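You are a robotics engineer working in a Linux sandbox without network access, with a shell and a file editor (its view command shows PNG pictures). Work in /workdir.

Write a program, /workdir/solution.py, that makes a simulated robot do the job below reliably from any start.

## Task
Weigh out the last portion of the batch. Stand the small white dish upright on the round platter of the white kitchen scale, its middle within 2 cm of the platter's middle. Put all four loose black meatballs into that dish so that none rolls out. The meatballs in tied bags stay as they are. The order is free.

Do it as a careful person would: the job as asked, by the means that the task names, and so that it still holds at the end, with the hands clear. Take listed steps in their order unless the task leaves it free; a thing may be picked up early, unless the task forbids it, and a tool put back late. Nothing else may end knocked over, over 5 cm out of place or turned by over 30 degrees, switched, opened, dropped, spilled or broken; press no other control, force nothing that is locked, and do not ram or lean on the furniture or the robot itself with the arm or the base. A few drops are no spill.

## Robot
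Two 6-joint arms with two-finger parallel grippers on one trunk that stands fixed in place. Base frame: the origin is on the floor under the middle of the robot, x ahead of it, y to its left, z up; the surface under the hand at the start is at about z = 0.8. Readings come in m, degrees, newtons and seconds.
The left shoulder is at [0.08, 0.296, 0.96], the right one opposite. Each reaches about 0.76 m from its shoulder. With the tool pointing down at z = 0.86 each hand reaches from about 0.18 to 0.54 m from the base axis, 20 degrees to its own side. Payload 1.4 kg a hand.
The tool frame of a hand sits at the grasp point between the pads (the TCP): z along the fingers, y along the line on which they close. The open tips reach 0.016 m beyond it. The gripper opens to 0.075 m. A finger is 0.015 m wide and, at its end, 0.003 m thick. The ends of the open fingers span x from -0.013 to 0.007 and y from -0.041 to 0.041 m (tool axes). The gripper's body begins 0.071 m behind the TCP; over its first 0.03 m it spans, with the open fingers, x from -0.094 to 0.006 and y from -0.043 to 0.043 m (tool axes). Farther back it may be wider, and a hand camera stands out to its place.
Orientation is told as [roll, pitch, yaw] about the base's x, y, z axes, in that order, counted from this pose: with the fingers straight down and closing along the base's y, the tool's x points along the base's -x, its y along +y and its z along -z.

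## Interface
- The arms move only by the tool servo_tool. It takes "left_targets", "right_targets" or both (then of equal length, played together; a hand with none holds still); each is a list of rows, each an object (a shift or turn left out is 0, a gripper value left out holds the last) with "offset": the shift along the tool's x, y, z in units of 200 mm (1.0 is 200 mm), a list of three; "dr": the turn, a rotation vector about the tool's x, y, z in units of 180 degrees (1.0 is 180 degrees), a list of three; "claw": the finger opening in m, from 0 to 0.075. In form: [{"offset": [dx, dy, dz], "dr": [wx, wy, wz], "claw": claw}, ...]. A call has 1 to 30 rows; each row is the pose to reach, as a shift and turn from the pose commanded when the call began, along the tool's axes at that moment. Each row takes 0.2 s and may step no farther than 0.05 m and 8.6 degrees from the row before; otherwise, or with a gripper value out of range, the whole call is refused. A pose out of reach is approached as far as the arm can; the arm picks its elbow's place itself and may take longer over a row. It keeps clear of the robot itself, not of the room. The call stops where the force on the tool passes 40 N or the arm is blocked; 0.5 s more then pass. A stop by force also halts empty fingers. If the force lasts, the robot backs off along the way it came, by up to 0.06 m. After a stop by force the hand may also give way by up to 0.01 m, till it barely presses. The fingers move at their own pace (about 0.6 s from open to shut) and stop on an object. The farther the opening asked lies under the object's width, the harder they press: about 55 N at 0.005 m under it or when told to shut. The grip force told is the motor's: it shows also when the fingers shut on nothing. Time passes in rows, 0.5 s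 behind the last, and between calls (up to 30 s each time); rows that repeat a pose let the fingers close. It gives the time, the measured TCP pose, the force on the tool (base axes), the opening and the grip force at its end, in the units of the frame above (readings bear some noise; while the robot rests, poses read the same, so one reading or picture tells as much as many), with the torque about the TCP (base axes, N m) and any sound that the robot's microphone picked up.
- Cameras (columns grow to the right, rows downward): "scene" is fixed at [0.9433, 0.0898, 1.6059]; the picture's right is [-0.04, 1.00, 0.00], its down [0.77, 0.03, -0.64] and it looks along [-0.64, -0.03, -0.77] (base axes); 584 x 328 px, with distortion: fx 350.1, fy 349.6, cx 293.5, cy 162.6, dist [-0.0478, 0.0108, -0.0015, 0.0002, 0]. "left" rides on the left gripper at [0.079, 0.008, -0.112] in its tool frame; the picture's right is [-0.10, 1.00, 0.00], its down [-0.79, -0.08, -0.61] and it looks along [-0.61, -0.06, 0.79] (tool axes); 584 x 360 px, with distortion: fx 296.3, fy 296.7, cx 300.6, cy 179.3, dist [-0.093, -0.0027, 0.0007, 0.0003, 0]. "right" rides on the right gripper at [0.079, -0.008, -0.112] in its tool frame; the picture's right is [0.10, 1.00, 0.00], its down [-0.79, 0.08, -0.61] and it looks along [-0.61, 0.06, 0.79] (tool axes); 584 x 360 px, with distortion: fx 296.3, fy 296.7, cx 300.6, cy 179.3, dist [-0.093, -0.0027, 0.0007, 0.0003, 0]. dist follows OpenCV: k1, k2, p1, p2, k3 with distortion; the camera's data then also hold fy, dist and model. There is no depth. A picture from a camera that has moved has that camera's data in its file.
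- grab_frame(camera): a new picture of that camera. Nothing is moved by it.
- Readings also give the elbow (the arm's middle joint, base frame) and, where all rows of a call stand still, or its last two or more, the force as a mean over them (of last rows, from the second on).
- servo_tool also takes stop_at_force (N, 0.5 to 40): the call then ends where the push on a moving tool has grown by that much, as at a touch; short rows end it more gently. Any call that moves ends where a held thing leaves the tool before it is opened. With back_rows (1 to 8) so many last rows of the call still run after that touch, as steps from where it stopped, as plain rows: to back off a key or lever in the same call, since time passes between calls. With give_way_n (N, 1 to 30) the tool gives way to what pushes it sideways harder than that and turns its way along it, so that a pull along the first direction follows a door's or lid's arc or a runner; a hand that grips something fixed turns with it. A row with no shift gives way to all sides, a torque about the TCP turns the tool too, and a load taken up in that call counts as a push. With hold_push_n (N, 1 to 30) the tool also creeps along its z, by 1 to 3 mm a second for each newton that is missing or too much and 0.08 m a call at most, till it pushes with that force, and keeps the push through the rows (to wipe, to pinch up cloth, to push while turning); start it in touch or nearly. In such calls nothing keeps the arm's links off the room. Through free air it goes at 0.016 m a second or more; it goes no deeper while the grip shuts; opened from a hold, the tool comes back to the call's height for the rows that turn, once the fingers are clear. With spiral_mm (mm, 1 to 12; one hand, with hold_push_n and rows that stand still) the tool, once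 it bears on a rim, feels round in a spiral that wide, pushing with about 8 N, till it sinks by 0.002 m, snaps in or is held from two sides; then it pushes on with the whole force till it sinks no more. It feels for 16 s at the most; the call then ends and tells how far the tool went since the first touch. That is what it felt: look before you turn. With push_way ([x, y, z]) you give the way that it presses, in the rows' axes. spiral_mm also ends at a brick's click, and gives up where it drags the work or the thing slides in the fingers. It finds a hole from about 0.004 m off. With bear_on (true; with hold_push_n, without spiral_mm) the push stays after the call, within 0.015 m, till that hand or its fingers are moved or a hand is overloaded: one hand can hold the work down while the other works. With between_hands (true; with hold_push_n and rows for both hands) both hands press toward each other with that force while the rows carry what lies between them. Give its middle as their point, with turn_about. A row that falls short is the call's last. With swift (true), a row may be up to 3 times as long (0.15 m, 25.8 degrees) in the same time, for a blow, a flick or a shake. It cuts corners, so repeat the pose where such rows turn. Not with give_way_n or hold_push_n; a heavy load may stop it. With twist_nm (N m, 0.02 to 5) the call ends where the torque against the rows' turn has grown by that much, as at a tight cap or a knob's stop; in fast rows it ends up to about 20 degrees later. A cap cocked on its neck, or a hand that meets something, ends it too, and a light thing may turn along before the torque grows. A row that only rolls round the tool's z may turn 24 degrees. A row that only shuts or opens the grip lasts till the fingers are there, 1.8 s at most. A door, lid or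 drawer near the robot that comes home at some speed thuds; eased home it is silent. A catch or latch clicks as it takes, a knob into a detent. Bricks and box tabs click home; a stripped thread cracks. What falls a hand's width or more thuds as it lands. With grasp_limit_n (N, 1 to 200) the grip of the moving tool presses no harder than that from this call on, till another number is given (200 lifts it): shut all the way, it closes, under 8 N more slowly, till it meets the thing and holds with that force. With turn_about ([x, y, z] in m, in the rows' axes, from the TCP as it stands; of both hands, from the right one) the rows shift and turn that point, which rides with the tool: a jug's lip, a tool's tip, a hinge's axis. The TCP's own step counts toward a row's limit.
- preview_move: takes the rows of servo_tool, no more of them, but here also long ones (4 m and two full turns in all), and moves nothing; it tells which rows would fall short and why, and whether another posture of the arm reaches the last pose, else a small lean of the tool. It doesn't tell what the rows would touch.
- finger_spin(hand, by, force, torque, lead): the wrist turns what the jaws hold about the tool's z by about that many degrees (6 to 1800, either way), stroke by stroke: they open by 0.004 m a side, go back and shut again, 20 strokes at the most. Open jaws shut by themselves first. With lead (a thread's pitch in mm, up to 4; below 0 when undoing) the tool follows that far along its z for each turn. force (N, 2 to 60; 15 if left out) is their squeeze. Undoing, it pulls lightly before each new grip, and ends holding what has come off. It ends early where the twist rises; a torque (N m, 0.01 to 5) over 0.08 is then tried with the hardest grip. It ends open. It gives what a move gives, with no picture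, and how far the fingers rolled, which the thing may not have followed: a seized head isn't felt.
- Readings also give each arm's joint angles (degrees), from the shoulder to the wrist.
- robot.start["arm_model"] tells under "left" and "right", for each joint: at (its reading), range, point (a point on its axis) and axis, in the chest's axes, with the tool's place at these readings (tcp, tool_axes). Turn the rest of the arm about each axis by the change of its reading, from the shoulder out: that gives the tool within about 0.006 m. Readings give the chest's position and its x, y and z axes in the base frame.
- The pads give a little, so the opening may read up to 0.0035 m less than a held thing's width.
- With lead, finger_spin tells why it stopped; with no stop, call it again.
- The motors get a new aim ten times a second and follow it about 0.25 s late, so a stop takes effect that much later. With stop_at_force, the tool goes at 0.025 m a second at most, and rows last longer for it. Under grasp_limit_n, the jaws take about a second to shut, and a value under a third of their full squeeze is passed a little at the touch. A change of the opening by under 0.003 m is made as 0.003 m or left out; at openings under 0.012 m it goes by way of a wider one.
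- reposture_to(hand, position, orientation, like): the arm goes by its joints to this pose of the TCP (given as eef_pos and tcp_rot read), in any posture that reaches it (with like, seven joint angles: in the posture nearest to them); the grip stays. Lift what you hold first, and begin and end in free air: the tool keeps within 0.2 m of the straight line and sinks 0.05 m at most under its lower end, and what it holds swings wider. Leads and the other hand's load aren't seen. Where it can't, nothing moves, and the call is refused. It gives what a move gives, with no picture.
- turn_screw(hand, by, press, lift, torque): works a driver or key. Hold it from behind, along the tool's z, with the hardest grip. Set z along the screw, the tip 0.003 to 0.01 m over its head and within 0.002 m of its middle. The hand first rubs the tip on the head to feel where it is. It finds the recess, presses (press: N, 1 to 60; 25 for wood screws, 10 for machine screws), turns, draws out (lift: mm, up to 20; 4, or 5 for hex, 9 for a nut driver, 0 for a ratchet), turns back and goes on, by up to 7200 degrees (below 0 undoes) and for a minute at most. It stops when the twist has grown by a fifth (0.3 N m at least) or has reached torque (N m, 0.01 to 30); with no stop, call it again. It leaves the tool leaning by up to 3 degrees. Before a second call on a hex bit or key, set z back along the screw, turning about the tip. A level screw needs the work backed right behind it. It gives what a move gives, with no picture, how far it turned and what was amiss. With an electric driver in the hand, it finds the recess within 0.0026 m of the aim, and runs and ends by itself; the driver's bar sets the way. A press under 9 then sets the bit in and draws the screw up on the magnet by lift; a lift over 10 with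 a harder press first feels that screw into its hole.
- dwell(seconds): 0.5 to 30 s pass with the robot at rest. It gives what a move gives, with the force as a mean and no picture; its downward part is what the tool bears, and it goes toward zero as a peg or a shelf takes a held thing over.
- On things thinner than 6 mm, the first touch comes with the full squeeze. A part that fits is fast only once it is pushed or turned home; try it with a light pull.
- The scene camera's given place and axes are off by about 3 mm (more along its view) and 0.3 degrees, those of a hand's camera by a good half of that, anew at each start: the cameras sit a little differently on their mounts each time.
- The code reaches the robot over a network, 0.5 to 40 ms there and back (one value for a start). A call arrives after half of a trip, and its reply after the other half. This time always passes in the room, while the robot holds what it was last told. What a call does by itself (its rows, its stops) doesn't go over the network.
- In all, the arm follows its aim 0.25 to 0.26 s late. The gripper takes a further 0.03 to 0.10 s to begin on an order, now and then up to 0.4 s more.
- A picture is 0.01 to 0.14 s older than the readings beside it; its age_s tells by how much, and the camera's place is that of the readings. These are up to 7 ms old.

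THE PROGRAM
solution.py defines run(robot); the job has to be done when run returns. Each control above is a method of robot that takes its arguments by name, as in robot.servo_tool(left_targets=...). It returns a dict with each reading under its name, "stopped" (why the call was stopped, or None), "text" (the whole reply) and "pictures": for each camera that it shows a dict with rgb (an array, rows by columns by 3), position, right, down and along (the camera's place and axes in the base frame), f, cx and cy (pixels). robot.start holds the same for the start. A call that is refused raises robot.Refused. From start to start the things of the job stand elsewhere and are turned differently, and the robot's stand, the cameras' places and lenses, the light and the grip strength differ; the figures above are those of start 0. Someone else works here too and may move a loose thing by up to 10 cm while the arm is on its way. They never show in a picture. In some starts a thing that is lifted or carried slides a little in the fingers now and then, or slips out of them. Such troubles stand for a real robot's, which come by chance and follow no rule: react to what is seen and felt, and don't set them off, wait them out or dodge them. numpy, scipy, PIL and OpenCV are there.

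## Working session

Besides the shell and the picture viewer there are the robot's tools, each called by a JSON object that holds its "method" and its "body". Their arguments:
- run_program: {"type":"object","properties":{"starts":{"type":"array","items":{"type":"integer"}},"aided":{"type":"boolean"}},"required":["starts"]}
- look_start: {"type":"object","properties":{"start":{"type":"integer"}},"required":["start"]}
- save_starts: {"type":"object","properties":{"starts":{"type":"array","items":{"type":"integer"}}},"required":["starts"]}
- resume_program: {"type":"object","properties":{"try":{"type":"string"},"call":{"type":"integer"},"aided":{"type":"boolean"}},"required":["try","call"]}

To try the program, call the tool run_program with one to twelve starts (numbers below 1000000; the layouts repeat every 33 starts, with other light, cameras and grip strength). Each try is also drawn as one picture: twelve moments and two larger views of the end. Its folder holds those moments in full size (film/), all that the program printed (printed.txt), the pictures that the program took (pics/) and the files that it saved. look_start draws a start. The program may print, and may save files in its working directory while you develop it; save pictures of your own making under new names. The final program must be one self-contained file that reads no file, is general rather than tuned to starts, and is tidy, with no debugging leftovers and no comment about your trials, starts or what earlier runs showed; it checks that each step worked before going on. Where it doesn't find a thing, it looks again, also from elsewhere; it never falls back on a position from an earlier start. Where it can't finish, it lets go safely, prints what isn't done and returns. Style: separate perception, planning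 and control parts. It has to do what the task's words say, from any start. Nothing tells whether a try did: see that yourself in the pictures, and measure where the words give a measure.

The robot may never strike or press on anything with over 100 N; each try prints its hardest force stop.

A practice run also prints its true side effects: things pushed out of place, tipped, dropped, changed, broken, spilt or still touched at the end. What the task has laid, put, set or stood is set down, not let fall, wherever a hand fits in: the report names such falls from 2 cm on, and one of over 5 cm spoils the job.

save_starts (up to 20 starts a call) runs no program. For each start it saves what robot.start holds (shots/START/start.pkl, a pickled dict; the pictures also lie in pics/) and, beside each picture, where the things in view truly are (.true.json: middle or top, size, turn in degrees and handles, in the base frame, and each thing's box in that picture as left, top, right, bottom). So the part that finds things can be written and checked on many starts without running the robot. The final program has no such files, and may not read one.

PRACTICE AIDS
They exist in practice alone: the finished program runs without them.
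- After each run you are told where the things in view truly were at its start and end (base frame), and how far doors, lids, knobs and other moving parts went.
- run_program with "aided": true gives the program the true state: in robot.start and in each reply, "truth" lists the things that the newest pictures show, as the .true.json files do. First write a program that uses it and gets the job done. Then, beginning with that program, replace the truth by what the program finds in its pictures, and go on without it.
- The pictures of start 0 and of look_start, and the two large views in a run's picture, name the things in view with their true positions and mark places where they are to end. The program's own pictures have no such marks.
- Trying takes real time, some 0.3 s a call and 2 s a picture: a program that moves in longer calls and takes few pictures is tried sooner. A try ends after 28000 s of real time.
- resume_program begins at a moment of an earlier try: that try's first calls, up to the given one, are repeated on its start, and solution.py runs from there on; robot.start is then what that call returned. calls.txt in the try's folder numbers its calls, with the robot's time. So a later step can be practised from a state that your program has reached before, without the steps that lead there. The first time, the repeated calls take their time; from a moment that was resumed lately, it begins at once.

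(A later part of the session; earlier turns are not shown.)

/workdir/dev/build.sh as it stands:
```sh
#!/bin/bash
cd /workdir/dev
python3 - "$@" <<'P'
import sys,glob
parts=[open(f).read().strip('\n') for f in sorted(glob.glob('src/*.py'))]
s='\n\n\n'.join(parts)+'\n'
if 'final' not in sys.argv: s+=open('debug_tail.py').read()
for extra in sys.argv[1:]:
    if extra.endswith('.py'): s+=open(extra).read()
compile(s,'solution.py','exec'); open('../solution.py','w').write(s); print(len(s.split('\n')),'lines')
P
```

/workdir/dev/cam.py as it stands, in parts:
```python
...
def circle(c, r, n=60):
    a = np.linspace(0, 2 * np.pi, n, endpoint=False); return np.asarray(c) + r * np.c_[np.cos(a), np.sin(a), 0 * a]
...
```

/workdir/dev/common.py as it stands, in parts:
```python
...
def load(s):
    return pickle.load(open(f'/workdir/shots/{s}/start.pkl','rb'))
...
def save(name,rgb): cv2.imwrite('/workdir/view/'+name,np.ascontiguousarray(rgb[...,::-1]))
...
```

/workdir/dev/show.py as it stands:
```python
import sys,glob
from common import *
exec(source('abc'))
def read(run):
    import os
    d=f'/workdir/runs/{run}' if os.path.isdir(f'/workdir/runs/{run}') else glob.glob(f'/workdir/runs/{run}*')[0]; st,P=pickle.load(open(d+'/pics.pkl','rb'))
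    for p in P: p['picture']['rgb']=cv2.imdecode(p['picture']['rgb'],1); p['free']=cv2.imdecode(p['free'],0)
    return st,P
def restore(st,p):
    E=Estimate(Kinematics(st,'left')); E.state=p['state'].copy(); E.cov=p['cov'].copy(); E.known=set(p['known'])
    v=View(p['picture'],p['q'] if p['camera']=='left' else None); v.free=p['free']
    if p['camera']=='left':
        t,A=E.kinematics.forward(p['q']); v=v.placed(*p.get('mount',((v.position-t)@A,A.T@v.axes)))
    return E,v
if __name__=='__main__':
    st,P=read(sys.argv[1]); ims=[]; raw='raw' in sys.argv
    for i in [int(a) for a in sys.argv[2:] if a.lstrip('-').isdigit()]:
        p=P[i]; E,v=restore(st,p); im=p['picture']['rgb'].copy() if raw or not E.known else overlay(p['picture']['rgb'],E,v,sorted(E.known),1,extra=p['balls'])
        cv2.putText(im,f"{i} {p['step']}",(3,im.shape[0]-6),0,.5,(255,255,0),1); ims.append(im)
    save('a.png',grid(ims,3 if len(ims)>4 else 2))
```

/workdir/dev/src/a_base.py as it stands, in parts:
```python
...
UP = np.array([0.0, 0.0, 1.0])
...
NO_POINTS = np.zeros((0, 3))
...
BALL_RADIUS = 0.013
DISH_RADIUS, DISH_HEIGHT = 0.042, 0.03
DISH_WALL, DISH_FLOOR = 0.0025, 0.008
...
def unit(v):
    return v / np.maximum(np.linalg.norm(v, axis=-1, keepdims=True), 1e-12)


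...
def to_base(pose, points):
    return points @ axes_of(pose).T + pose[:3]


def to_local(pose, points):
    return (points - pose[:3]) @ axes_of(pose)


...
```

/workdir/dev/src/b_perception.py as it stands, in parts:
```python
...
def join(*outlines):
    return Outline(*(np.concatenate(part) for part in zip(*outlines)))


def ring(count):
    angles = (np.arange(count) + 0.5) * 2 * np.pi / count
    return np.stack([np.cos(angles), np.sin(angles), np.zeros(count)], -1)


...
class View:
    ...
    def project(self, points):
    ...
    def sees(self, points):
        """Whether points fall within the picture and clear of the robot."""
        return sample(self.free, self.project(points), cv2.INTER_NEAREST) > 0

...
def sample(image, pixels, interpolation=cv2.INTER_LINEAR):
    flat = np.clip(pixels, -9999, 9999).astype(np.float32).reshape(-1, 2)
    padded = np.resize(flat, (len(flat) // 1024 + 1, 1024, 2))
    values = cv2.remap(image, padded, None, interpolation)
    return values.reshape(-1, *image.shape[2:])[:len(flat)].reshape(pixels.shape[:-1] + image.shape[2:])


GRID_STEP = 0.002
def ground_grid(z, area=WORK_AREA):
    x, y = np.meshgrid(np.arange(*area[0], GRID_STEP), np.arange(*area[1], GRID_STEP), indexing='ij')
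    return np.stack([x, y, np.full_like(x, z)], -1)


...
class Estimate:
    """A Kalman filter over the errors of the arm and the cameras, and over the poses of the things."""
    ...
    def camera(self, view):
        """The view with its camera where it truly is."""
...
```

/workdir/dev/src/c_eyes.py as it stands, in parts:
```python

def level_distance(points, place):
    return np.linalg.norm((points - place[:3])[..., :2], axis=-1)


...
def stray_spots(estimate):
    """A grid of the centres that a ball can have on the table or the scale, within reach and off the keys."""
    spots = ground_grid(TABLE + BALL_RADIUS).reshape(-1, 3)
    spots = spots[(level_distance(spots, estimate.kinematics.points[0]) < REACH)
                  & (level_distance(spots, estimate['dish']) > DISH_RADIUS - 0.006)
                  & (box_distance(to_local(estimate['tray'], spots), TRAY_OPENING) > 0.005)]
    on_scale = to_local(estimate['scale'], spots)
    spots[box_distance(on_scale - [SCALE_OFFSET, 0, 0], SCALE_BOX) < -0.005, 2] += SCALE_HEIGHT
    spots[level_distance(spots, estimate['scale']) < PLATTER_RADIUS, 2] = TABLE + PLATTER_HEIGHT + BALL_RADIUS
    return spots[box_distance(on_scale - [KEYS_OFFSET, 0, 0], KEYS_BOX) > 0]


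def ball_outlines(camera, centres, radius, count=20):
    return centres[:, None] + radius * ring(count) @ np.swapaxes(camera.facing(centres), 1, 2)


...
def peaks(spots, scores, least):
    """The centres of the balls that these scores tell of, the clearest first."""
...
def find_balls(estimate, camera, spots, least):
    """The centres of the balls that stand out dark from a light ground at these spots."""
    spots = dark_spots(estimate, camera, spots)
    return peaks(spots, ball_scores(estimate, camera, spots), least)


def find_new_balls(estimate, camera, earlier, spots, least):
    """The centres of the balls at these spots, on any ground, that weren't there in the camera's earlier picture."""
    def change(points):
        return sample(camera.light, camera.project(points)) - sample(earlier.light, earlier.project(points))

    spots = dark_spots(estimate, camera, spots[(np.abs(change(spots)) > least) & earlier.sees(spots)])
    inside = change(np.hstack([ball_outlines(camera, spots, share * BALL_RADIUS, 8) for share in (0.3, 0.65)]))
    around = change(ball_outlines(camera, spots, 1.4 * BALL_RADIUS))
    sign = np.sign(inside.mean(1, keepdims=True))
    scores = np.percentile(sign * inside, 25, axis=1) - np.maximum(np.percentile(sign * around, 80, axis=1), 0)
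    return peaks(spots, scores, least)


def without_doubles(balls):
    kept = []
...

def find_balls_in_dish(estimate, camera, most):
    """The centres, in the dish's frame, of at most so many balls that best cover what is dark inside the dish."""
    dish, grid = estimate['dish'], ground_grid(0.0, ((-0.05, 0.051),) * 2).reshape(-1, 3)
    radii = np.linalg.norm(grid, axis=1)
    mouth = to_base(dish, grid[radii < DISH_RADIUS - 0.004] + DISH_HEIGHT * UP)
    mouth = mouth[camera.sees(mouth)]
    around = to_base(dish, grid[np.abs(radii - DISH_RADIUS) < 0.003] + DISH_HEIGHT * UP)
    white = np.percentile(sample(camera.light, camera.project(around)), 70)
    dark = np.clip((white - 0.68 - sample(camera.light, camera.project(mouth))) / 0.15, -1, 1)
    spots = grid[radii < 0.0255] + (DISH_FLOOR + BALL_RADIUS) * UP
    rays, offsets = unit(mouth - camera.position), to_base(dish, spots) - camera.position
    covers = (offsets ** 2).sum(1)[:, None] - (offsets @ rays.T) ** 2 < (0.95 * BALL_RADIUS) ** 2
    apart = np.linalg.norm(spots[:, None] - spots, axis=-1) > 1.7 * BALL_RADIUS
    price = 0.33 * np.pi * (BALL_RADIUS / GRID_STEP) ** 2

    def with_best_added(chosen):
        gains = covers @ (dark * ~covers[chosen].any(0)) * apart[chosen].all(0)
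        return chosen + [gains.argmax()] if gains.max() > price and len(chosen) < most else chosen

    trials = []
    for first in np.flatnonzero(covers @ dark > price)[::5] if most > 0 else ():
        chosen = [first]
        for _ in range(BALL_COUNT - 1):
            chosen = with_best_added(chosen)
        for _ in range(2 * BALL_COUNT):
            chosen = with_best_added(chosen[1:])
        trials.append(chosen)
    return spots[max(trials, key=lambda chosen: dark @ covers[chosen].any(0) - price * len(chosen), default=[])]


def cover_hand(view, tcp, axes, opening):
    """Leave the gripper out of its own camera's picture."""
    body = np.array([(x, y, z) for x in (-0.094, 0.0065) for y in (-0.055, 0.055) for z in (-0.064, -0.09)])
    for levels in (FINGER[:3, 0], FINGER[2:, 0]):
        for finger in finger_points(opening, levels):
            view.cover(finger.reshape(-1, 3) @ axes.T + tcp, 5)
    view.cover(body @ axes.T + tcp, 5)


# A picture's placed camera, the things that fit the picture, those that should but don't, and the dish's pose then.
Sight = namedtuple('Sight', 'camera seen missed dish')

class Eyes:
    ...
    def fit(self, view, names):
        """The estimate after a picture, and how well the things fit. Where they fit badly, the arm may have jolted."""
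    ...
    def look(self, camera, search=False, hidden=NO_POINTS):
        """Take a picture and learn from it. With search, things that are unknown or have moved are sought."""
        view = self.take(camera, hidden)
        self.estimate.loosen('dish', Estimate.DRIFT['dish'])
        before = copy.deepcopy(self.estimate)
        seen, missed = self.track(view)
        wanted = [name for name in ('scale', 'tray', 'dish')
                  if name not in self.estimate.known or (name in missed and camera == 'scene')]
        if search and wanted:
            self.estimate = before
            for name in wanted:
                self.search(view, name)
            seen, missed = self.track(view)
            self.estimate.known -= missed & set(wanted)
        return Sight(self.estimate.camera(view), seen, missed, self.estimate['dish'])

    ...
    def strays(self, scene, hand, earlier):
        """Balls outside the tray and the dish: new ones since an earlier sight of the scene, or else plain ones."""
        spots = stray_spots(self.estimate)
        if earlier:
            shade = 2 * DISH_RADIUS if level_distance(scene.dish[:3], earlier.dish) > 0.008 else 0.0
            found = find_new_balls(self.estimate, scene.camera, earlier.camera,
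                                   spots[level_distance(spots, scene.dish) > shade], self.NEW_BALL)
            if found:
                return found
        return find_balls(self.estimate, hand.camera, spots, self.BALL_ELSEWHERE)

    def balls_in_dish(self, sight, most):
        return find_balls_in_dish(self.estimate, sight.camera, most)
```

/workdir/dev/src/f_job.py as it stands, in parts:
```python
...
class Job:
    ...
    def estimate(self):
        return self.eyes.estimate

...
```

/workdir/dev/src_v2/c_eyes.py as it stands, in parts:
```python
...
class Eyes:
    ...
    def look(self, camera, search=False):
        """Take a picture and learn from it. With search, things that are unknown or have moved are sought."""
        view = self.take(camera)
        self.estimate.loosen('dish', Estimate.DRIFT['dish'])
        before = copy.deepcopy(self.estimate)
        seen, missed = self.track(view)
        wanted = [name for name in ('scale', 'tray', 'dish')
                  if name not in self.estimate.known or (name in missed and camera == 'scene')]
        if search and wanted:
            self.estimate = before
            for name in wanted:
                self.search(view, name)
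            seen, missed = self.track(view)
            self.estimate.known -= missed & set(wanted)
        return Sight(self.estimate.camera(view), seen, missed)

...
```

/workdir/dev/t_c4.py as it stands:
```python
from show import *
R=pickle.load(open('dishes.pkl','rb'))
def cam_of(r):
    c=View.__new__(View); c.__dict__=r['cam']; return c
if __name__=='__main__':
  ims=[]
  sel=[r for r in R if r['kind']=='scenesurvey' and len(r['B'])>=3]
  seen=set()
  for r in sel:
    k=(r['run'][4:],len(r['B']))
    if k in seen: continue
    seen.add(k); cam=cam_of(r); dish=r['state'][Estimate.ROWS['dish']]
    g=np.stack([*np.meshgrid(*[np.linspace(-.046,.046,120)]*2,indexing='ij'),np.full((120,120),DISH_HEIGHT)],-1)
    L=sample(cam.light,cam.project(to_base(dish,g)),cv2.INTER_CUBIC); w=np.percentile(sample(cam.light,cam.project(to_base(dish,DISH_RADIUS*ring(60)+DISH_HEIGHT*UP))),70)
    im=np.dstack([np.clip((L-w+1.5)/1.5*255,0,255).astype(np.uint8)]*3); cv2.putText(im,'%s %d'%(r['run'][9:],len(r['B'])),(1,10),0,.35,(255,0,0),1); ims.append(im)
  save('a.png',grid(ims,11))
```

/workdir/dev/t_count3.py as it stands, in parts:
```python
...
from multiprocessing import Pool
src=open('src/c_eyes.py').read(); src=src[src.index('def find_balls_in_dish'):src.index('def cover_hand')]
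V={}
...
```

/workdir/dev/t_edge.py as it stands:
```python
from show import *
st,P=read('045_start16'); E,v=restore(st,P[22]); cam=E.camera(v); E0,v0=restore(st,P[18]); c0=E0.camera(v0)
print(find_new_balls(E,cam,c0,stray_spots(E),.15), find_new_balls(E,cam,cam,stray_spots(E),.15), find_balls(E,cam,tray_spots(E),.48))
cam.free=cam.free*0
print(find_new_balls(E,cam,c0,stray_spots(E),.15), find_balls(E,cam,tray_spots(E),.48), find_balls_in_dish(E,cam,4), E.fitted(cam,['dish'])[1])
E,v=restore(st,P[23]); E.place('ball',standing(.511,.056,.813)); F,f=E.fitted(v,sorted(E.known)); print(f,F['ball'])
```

```bash
cd /workdir/dev && cat > ed.py <<'E'
def edit(p, pairs):
    s=open(p).read()
    for a,b in pairs:
        if isinstance(a,tuple):
            i=s.index(a[0]); j=s.index(a[1],i); s=s[:i]+b+s[j:]
        else:
            assert s.count(a)==1,(p,a,s.count(a)); s=s.replace(a,b)
    open(p,'w').write(s)
E
python3 - <<'E'
from ed import edit
edit('src/c_eyes.py',[
("> DISH_RADIUS - 0.006)","> DISH_RADIUS + 0.004)"),
("    return peaks(spots, scores, least)\n\n\ndef without","    return peaks(spots, scores - SHADOW_DEPTH * (sign[:, 0] < 0), least)\n\n\ndef without"),
("def level_distance","SHADOW_DEPTH = 0.27\n\n\ndef level_distance"),
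(("def find_balls_in_dish","def cover_hand"),'''def find_balls_in_dish(estimate, camera, most):
    """The centres, in the dish's frame, of at most so many balls that best cover what is dark inside the dish.

    The dish grows darker as it fills, and a ball's dark part lies below its centre, since its top is glossy.
    """
    dish, grid = estimate['dish'], ground_grid(0.0, ((-0.05, 0.051),) * 2).reshape(-1, 3)
    radii = np.linalg.norm(grid, axis=1)
    mouth = to_base(dish, grid[radii < DISH_RADIUS - 0.004] + DISH_HEIGHT * UP)
    mouth = mouth[camera.sees(mouth)]
    if not len(mouth):
        return NO_POINTS
    inside = sample(camera.light, camera.project(mouth))
    rim = np.percentile(sample(camera.light, camera.project(to_base(dish, DISH_RADIUS * ring(60) + DISH_HEIGHT * UP))), 70)
    dark = np.clip((0.7 * rim + 0.3 * inside.mean() - 0.41 - inside) / 0.2, -1, 1)
    spots = grid[radii < 0.0255] + (DISH_FLOOR + BALL_RADIUS) * UP
    rays, offsets = unit(mouth - camera.position), to_base(dish, spots - 0.004 * UP) - camera.position
    covers = ((offsets ** 2).sum(1)[:, None] - (offsets @ rays.T) ** 2 < (1.02 * BALL_RADIUS) ** 2).astype(float)
    apart = np.linalg.norm(spots[:, None] - spots, axis=-1) > 1.9 * BALL_RADIUS
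    price = 0.37 * np.pi * (BALL_RADIUS / GRID_STEP) ** 2

    def with_best_added(chosen):
        return chosen + [np.where(apart[chosen].all(0), covers @ (dark * ~covers[chosen].any(0)), -np.inf).argmax()]

    trials = [[]]
    for count, first in itertools.product(range(1, most + 1), np.flatnonzero(covers @ dark > 0)[::9]):
        chosen = [first]
        for _ in range(2 * count):
            chosen = with_best_added(chosen[1:] if len(chosen) == count else chosen)
        trials.append(chosen)
    return spots[max(trials, key=lambda chosen: dark @ covers[chosen].any(0) - price * len(chosen))]


'''),
(("        spots = stray_spots(self.estimate)\n        if earlier","    def balls_in_dish"),'''        spots = stray_spots(self.estimate)
        found = earlier and find_new_balls(self.estimate, scene.camera, earlier.camera, spots, self.NEW_BALL)
        return found or find_balls(self.estimate, hand.camera, spots, self.BALL_ELSEWHERE)

'''),
("""# A picture's placed camera, the things that fit the picture, those that should but don't, and the dish's pose then.
Sight = namedtuple('Sight', 'camera seen missed dish')""","""# A picture's placed camera, the things that fit the picture, and those that are in its sight but don't fit.
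Sight = namedtuple('Sight', 'camera seen missed')"""),
("seen, missed, self.estimate['dish'])","seen, missed)"),
])
E
cat > t_c9.py <<'E'
from t_c4 import *
import collections,time
from multiprocessing import Pool
def one(r):
    return len(r['B']),len(find_balls_in_dish({'dish':r['state'][Estimate.ROWS['dish']]},cam_of(r),4)),r['run'],r['i']
if __name__=='__main__':
  S=[r for r in R if r['kind']=='scenesurvey']; t=time.time()
  with Pool(2) as pool: O=pool.map(one,S)
  print(sorted(collections.Counter(o[:2] for o in O).items()),(time.time()-t)*2/len(S)); print([o for o in O if o[0]!=o[1]])
E
OMP_NUM_THREADS=1 python3 t_c9.py; python3 t_edge.py; cat > t_drift.py <<'E'
from show import *
for pat in sys.argv[1:]:
  for d in sorted(glob.glob(f'/workdir/runs/{pat}*')):
    st,P=pickle.load(open(d+'/pics.pkl','rb')); out=[]
    for p in P:
        T=p['truth']
        if p['step']=='survey' and p['camera']=='scene' and 'dip dish' in T and 'scale platter' in T and T['dip dish'][0]['centre'][2]>.83:
            o=np.round((np.array(T['dip dish'][0]['centre'])-T['scale platter'][0]['centre'])[:2]*1e3).astype(int).tolist(); out.append('%d,%d'%tuple(o))
    print(d.split('/')[-1],' | '.join(out[:7]))
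E
python3 t_drift.py 098_
```

```text
[((0, 0), 118), ((1, 1), 42), ((2, 2), 50), ((3, 3), 78), ((4, 3), 17), ((4, 4), 74)] 0.08101505465746554
[(4, 3, '070_start7', 30), (4, 3, '098_start8', 40), (4, 3, '098_start8', 44), (4, 3, '098_start8', 46), (4, 3, '098_start8', 48), (4, 3, '098_start8', 50), (4, 3, '098_start8', 52), (4, 3, '098_start8', 56), (4, 3, '098_start8', 58), (4, 3, '098_start8', 62), (4, 3, '098_start8', 64), (4, 3, '098_start8', 66), (4, 3, '098_start8', 68), (4, 3, '098_start8', 72), (4, 3, '098_start8', 74), (4, 3, '098_start8', 76), (4, 3, '098_start8', 80)]
[array([0.5112598 , 0.05628155, 0.813     ])] [] [array([0.53891146, 0.22679166, 0.8145    ])]
[] [] [] {}
{'ball': np.float64(0.8427660023824131), 'scale': np.float64(0.8457246301192909), 'tray': np.float64(0.9044404943890103)} [0.51830235 0.05101688 0.81332003 0.         0.         0.        ]
098_start0 4,-5 | 4,-5 | 4,-5 | 5,-5 | 5,-5
098_start1 3,-2 | 5,-3 | 5,-3 | 5,-3 | 5,-3
098_start10 1,-2 | 3,-3 | 3,-3 | 3,-3 | 3,-3
098_start11 -1,-1 | -1,-1 | -1,-2 | -1,-2 | -1,-2
098_start2 4,-1 | 4,-1 | 4,-1 | 4,-1 | 4,-1
098_start3 0,-1 | 0,-1 | 1,-1 | 1,-1 | 1,-1
098_start4 3,0 | 3,0 | 3,0 | 4,0 | 4,0
098_start5 -2,-4 | -2,-4 | -1,-4 | -1,-4 | -1,-4
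098_start6 1,-1 | 1,-1 | 1,-1 | 1,-1 | 1,-1
098_start7 4,-4 | 4,-6 | 4,-6 | 3,-9 | 3,-9
098_start8 2,-4 | 2,-5 | 2,-5 | 2,-5 | 2,-5 | 2,-5 | 8,-11
098_start9 -3,-2 | 0,-2 | 0,-2 | 0,-2 | 0,-2 | 0,-2 | 0,-2
```

```bash
cd /workdir/dev && cat > t_c10.py <<'E'
from t_c4 import *
ims=[]
for r in R:
    if (r['run'],r['i']) not in (('070_start7',30),('098_start8',32),('098_start8',40),('098_start8',52)): continue
    cam=cam_of(r); dish=r['state'][Estimate.ROWS['dish']]; N=330
    g=np.stack([*np.meshgrid(*[np.linspace(-.05,.05,N)]*2,indexing='ij'),np.full((N,N),DISH_HEIGHT)],-1)
    L=sample(cam.light,cam.project(to_base(dish,g)),cv2.INTER_CUBIC); w=np.percentile(sample(cam.light,cam.project(to_base(dish,DISH_RADIUS*ring(60)+DISH_HEIGHT*UP))),70)
    im=np.dstack([np.clip((L-w+1.5)/1.5*255,0,255).astype(np.uint8)]*3)
    eye=to_local(dish,cam.position); cv2.circle(im,(N//2,N//2),int(.04075*N/.1),(0,255,0))
    for col,B in (((255,255,0),r['B']+.015*UP),((255,0,0),find_balls_in_dish({'dish':dish},cam,4))):
      for b in B:
        loc=to_local(dish,ball_outlines(cam,to_base(dish,b[None]),BALL_RADIUS,30)[0]); at=loc+(eye-loc)*((DISH_HEIGHT-loc[...,2:])/(eye[2]-loc[...,2:]))
        for p in at: cv2.circle(im,(int((p[1]+.05)*N/.1),int((p[0]+.05)*N/.1)),1,col,-1)
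    ims.append(im); print(r['B'].round(3).tolist())
save('a.png',grid(ims,4))
E
python3 t_c10.py
```

```text
[[0.015, 0.01, 0.006], [-0.009, -0.011, 0.006], [-0.018, 0.013, 0.007], [0.016, -0.014, 0.006]]
[[0.021, -0.004, 0.007], [0.001, 0.013, 0.004], [0.0, -0.021, 0.006], [-0.021, 0.0, 0.006]]
[[0.021, -0.001, 0.007], [-0.002, 0.013, 0.004], [0.003, -0.021, 0.006], [-0.021, -0.003, 0.006]]
[[0.021, -0.001, 0.007], [-0.002, 0.013, 0.004], [0.003, -0.021, 0.006], [-0.021, -0.003, 0.006]]
```

View /workdir/view/a.png

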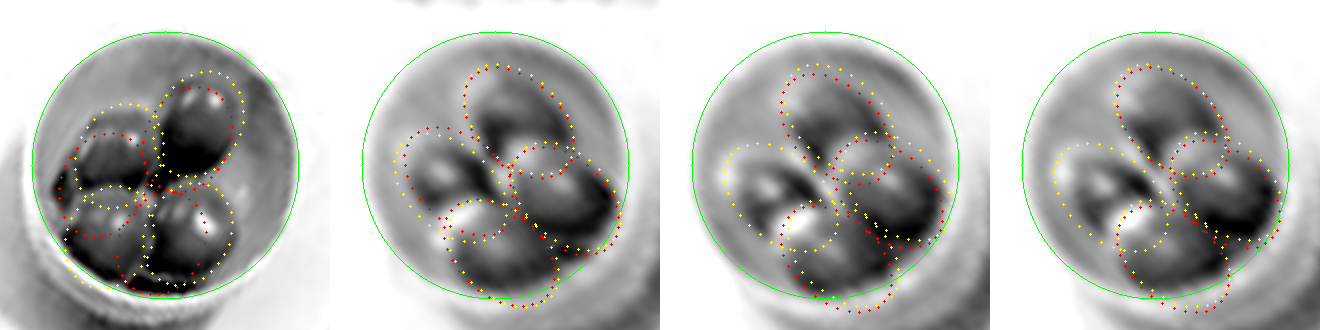

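```bash
cd /workdir/dev && cat > t_c11.py <<'E'
from t_c4 import *
import show
from multiprocessing import Pool
src=open('src/c_eyes.py').read(); src=src[src.index('def find_balls_in_dish'):src.index('def cover_hand')]
src=src[:src.index('    return spots[max(')]+"    return [max([dark @ covers[c].any(0) for c in trials if len(c)==n],default=0)/price*.37 for n in range(5)]\n"
S={}
for r in R:
    if r['kind']=='scenesurvey': S.setdefault((r['run'],len(r['B']),r['i']//40),r)
S=list(S.values())
def test(v):
    off,low,gap,st=v
    g=dict(show.__dict__); exec(src.replace('0.41','%g'%off).replace('0.2, -1, 1','0.2, %g, 1'%low).replace('1.9 *','%g *'%gap).replace('::9','::%d'%st),g); lo=[];hi=[]
    for r in S:
        G=g['find_balls_in_dish']({'dish':r['state'][Estimate.ROWS['dish']]},cam_of(r),4); n=len(r['B']); t='(%s/%d)'%(r['run'][9:],n)
        if n: hi.append('%.2f'%min((G[n]-G[k])/(n-k) for k in range(n))+t)
        if n<4: lo.append('%.2f'%max((G[k]-G[n])/(k-n) for k in range(n+1,5))+t)
    return v,*sorted(lo)[-4:],'|',*sorted(hi)[:4]
if __name__=='__main__':
  with Pool(2) as pool:
    for o in pool.imap(test,eval(sys.argv[1])): print(*o)
E
time OMP_NUM_THREADS=1 python3 t_c11.py "[(off,low,gap,5) for off,low in ((.41,-1),(.36,-1),(.41,-.6),(.45,-.6),(.45,-.3),(.5,-.3)) for gap in (1.8,1.9)]"
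```

```text
(0.41, -1, 1.8, 5) 0.25(29/2) 0.29(6/3) 0.31(26/3) 0.35(20/3) | 0.27(8/4) 0.29(8/4) 0.46(8/4) 0.49(7/4)
(0.41, -1, 1.9, 5) 0.14(26/3) 0.18(28/3) 0.21(6/3) 0.23(29/2) | 0.26(8/4) 0.27(8/4) 0.46(7/4) 0.47(8/4)
(0.36, -1, 1.8, 5) 0.37(29/2) 0.43(20/3) 0.48(26/3) 0.50(6/3) | 0.39(8/4) 0.39(8/4) 0.61(8/4) 0.62(7/4)
(0.36, -1, 1.9, 5) 0.28(20/3) 0.30(29/2) 0.40(26/3) 0.44(6/3) | 0.37(8/4) 0.38(8/4) 0.60(20/4) 0.60(5/4)
(0.41, -0.6, 1.8, 5) 0.31(25/3) 0.32(26/3) 0.34(6/3) 0.35(20/3) | 0.31(8/4) 0.31(8/4) 0.48(8/4) 0.51(7/4)
(0.41, -0.6, 1.9, 5) 0.17(26/3) 0.17(29/2) 0.17(29/3) 0.26(6/3) | 0.29(8/4) 0.29(8/4) 0.46(20/4) 0.48(8/4)
(0.45, -0.6, 1.8, 5) 0.20(16/2) 0.20(6/3) 0.22(23/3) 0.29(20/3) | 0.25(8/4) 0.26(8/4) 0.40(7/4) 0.42(8/4)
(0.45, -0.6, 1.9, 5) 0.10(29/3) 0.11(16/1) 0.12(16/3) 0.16(6/3) | 0.23(8/4) 0.23(8/4) 0.38(7/4) 0.40(23/4)
(0.45, -0.3, 1.8, 5) 0.22(16/3) 0.26(16/2) 0.29(20/3) 0.29(6/3) | 0.27(8/4) 0.28(8/4) 0.43(7/4) 0.44(8/4)
(0.45, -0.3, 1.9, 5) 0.18(20/3) 0.19(16/1) 0.20(16/3) 0.22(6/3) | 0.26(8/4) 0.27(8/4) 0.41(7/4) 0.42(5/4)
(0.5, -0.3, 1.8, 5) 0.17(16/3) 0.18(16/1) 0.20(20/3) 0.21(16/2) | 0.22(8/4) 0.23(8/4) 0.34(7/4) 0.36(23/4)
(0.5, -0.3, 1.9, 5) 0.14(16/3) 0.15(16/1) 0.15(16/3) 0.17(6/3) | 0.20(8/4) 0.21(8/4) 0.30(23/4) 0.30(7/4)
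real	2m52.507s
user	5m27.587s
sys	0m9.724s
```

```bash
cd /workdir/dev && python3 - <<'E'
from ed import edit
edit('src/c_eyes.py',[("0.41 - inside) / 0.2, -1, 1)","0.45 - inside) / 0.2, -0.6, 1)"),("price = 0.37","price = 0.22"),("[::9]","[::5]")])
E
./build.sh; grep -B12 -A12 "SETBACK stopped" ../runs/098_start2/dbg.txt | cut -c1-190; grep -c "PINCHED" ../runs/098_*/dbg.txt | tr '\n' ' '; grep -h PINCHED ../runs/098_*/dbg.txt | awk '{print $3}' | sort | uniq -c; grep -h "plan serve" ../runs/098_*/dbg.txt | sed 's/.*off \[\(.*\)\] tilt.*room \([-0-9.]*\).*/\2/' | tr '\n' ' '; echo; grep -h " spot " ../runs/098_*/dbg.txt | sed 's/\].*//' | awk '{printf "%d ", $NF-21}'
```

```text
1524 lines
  25.9   move left [310.4 160.5 843.8] miss [-0.8  0.  -0.3] F [0.7, 0.3, 1.9] open 0.0276 sq 0.0 sag [-0.1 -0.2  0.   0.2 -0.1 -0.2]
  27.1   move left [310.4 159.2 835.2] miss [-0.1  0.2 -0. ] F [0.0, 0.2, 1.6] open 0.0276 sq 0.0 sag [-0.1 -0.2  0.1  0.1 -0.1 -0.1]
  27.1   LANDED [-0.2  0.2 -0.1] ang 0.7 F [0.0, 0.2, 1.6]
  29.1   claw 0.000 -> 0.0028 grip 28.9
  30.3   settled 0.0028 grip 28.9
  31.8   move left [308.3 158.5 860.3] miss [-0.4  0.4 -1.6] F [0.2, 0.1, -2.1] open 0.0028 sq 28.2 sag [-0.  -0.2 -0.3  0.2  0.3 -0.1]
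  31.8 LOOK #8 left arm [ 0.1 -0.2  0.6] 0.3deg d[-0.5, 1.8, -1.8] d0.91 s0.91 
  31.8   in hand [ -2.4 -30.2  46.5] up [  3.  -17.8 -98.4] tilt [-1.1 -0.6] foot [292.9 120.4 821.6]
  31.8 == stand_dish call 25
  31.8   plan set_dish at [462.  -80.  838.3] off [-22.5  30.6  40.4] tilt 10 lean -10 open 20 room 22.4 q [36. 58. 43. 71. 85. 68.]
  34.7 TEXT stopped in row 8 (left hand): the held thing left the tool; the commanded pose is now the measured one ['stopped in row 8 (left hand): the held thing left the tool; the commanded
  35.7   settled 0.0000 grip 0.1
  35.7 SETBACK stopped in row 8 (left hand): the held thing left the tool; the commanded pose is now the measured one < move_dish stand_dish hover travel follow move
  35.7 == recover call 27
  36.6   claw 0.020 -> 0.0200 grip 0.1
  37.7   move left [377.9  76.1 903.9] miss [-1.3  1.5 -2.2] F [-0.8, -0.4, -1.6] open 0.0200 sq 0.1 sag [ 0.1 -0.1 -0.4 -0.  -0.   0. ]
  37.7 == survey call 29
  39.7   move left [ 350.8  149.5 1023. ] miss [ 0.4 -0.9  2.8] F [-0.5, -0.2, -1.0] open 0.0200 sq 0.1 sag [-0.1  0.1  0.4 -0.1 -0.1  0.1]
  40.8   claw 0.075 -> 0.0752 grip 0.0
  40.8 LOOK #9 scene arm [0.1 0.2 0. ] 0.0deg d[64.4, -31.3, -21.6] d0.04 s0.80 t0.82 / s0.80 t0.82 / d0.72 s0.80 t0.82 
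  40.8 LOOK #10 left arm [-1.5 -2.1 -1.3] 0.6deg d[0.2, -1.3, 0.2] f0.32 / d0.95 s0.90 t0.82 
  40.8   balls tray [[584, 226, 814], [542, 170, 815], [571, 117, 814], [536, 228, 814]]
  40.8   balls tray [[584, 226, 814], [545, 171, 815], [571, 115, 814]]
  40.8   in dish []
  40.8 == take_dish call 33
../runs/098_start0/dbg.txt:4 ../runs/098_start1/dbg.txt:4 ../runs/098_start10/dbg.txt:4 ../runs/098_start11/dbg.txt:4 ../runs/098_start2/dbg.txt:4 ../runs/098_start3/dbg.txt:4 ../runs/098_start4/dbg.txt:4 ../runs/098_start5/dbg.txt:4 ../runs/098_start6/dbg.txt:4 ../runs/098_start7/dbg.txt:4 ../runs/098_start8/dbg.txt:4 ../runs/098_start9/dbg.txt:4      48 True
5.5 5.4 3.7 4.9 3.7 4.8 5.2 3.5 4.0 5.2 5.5 5.3 5.1 5.5 5.2 5.2 4.3 4.6 4.7 3.2 4.7 5.6 4.9 5.7 4.1 5.2 5.7 4.4 3.9 6.0 4.4 3.3 4.9 4.1 5.3 4.8 4.0 5.3 4.5 4.3 4.4 4.9 6.1 4.9 3.6 6.8 7.2 4.6 
9 12 12 21 9 11 14 18 9 12 14 17 9 15 11 17 6 9 8 18 6 12 11 22 12 12 12 17 9 12 8 17 6 6 15 19 9 12 5 17 6 12 18 18 9 15 13 21 
```

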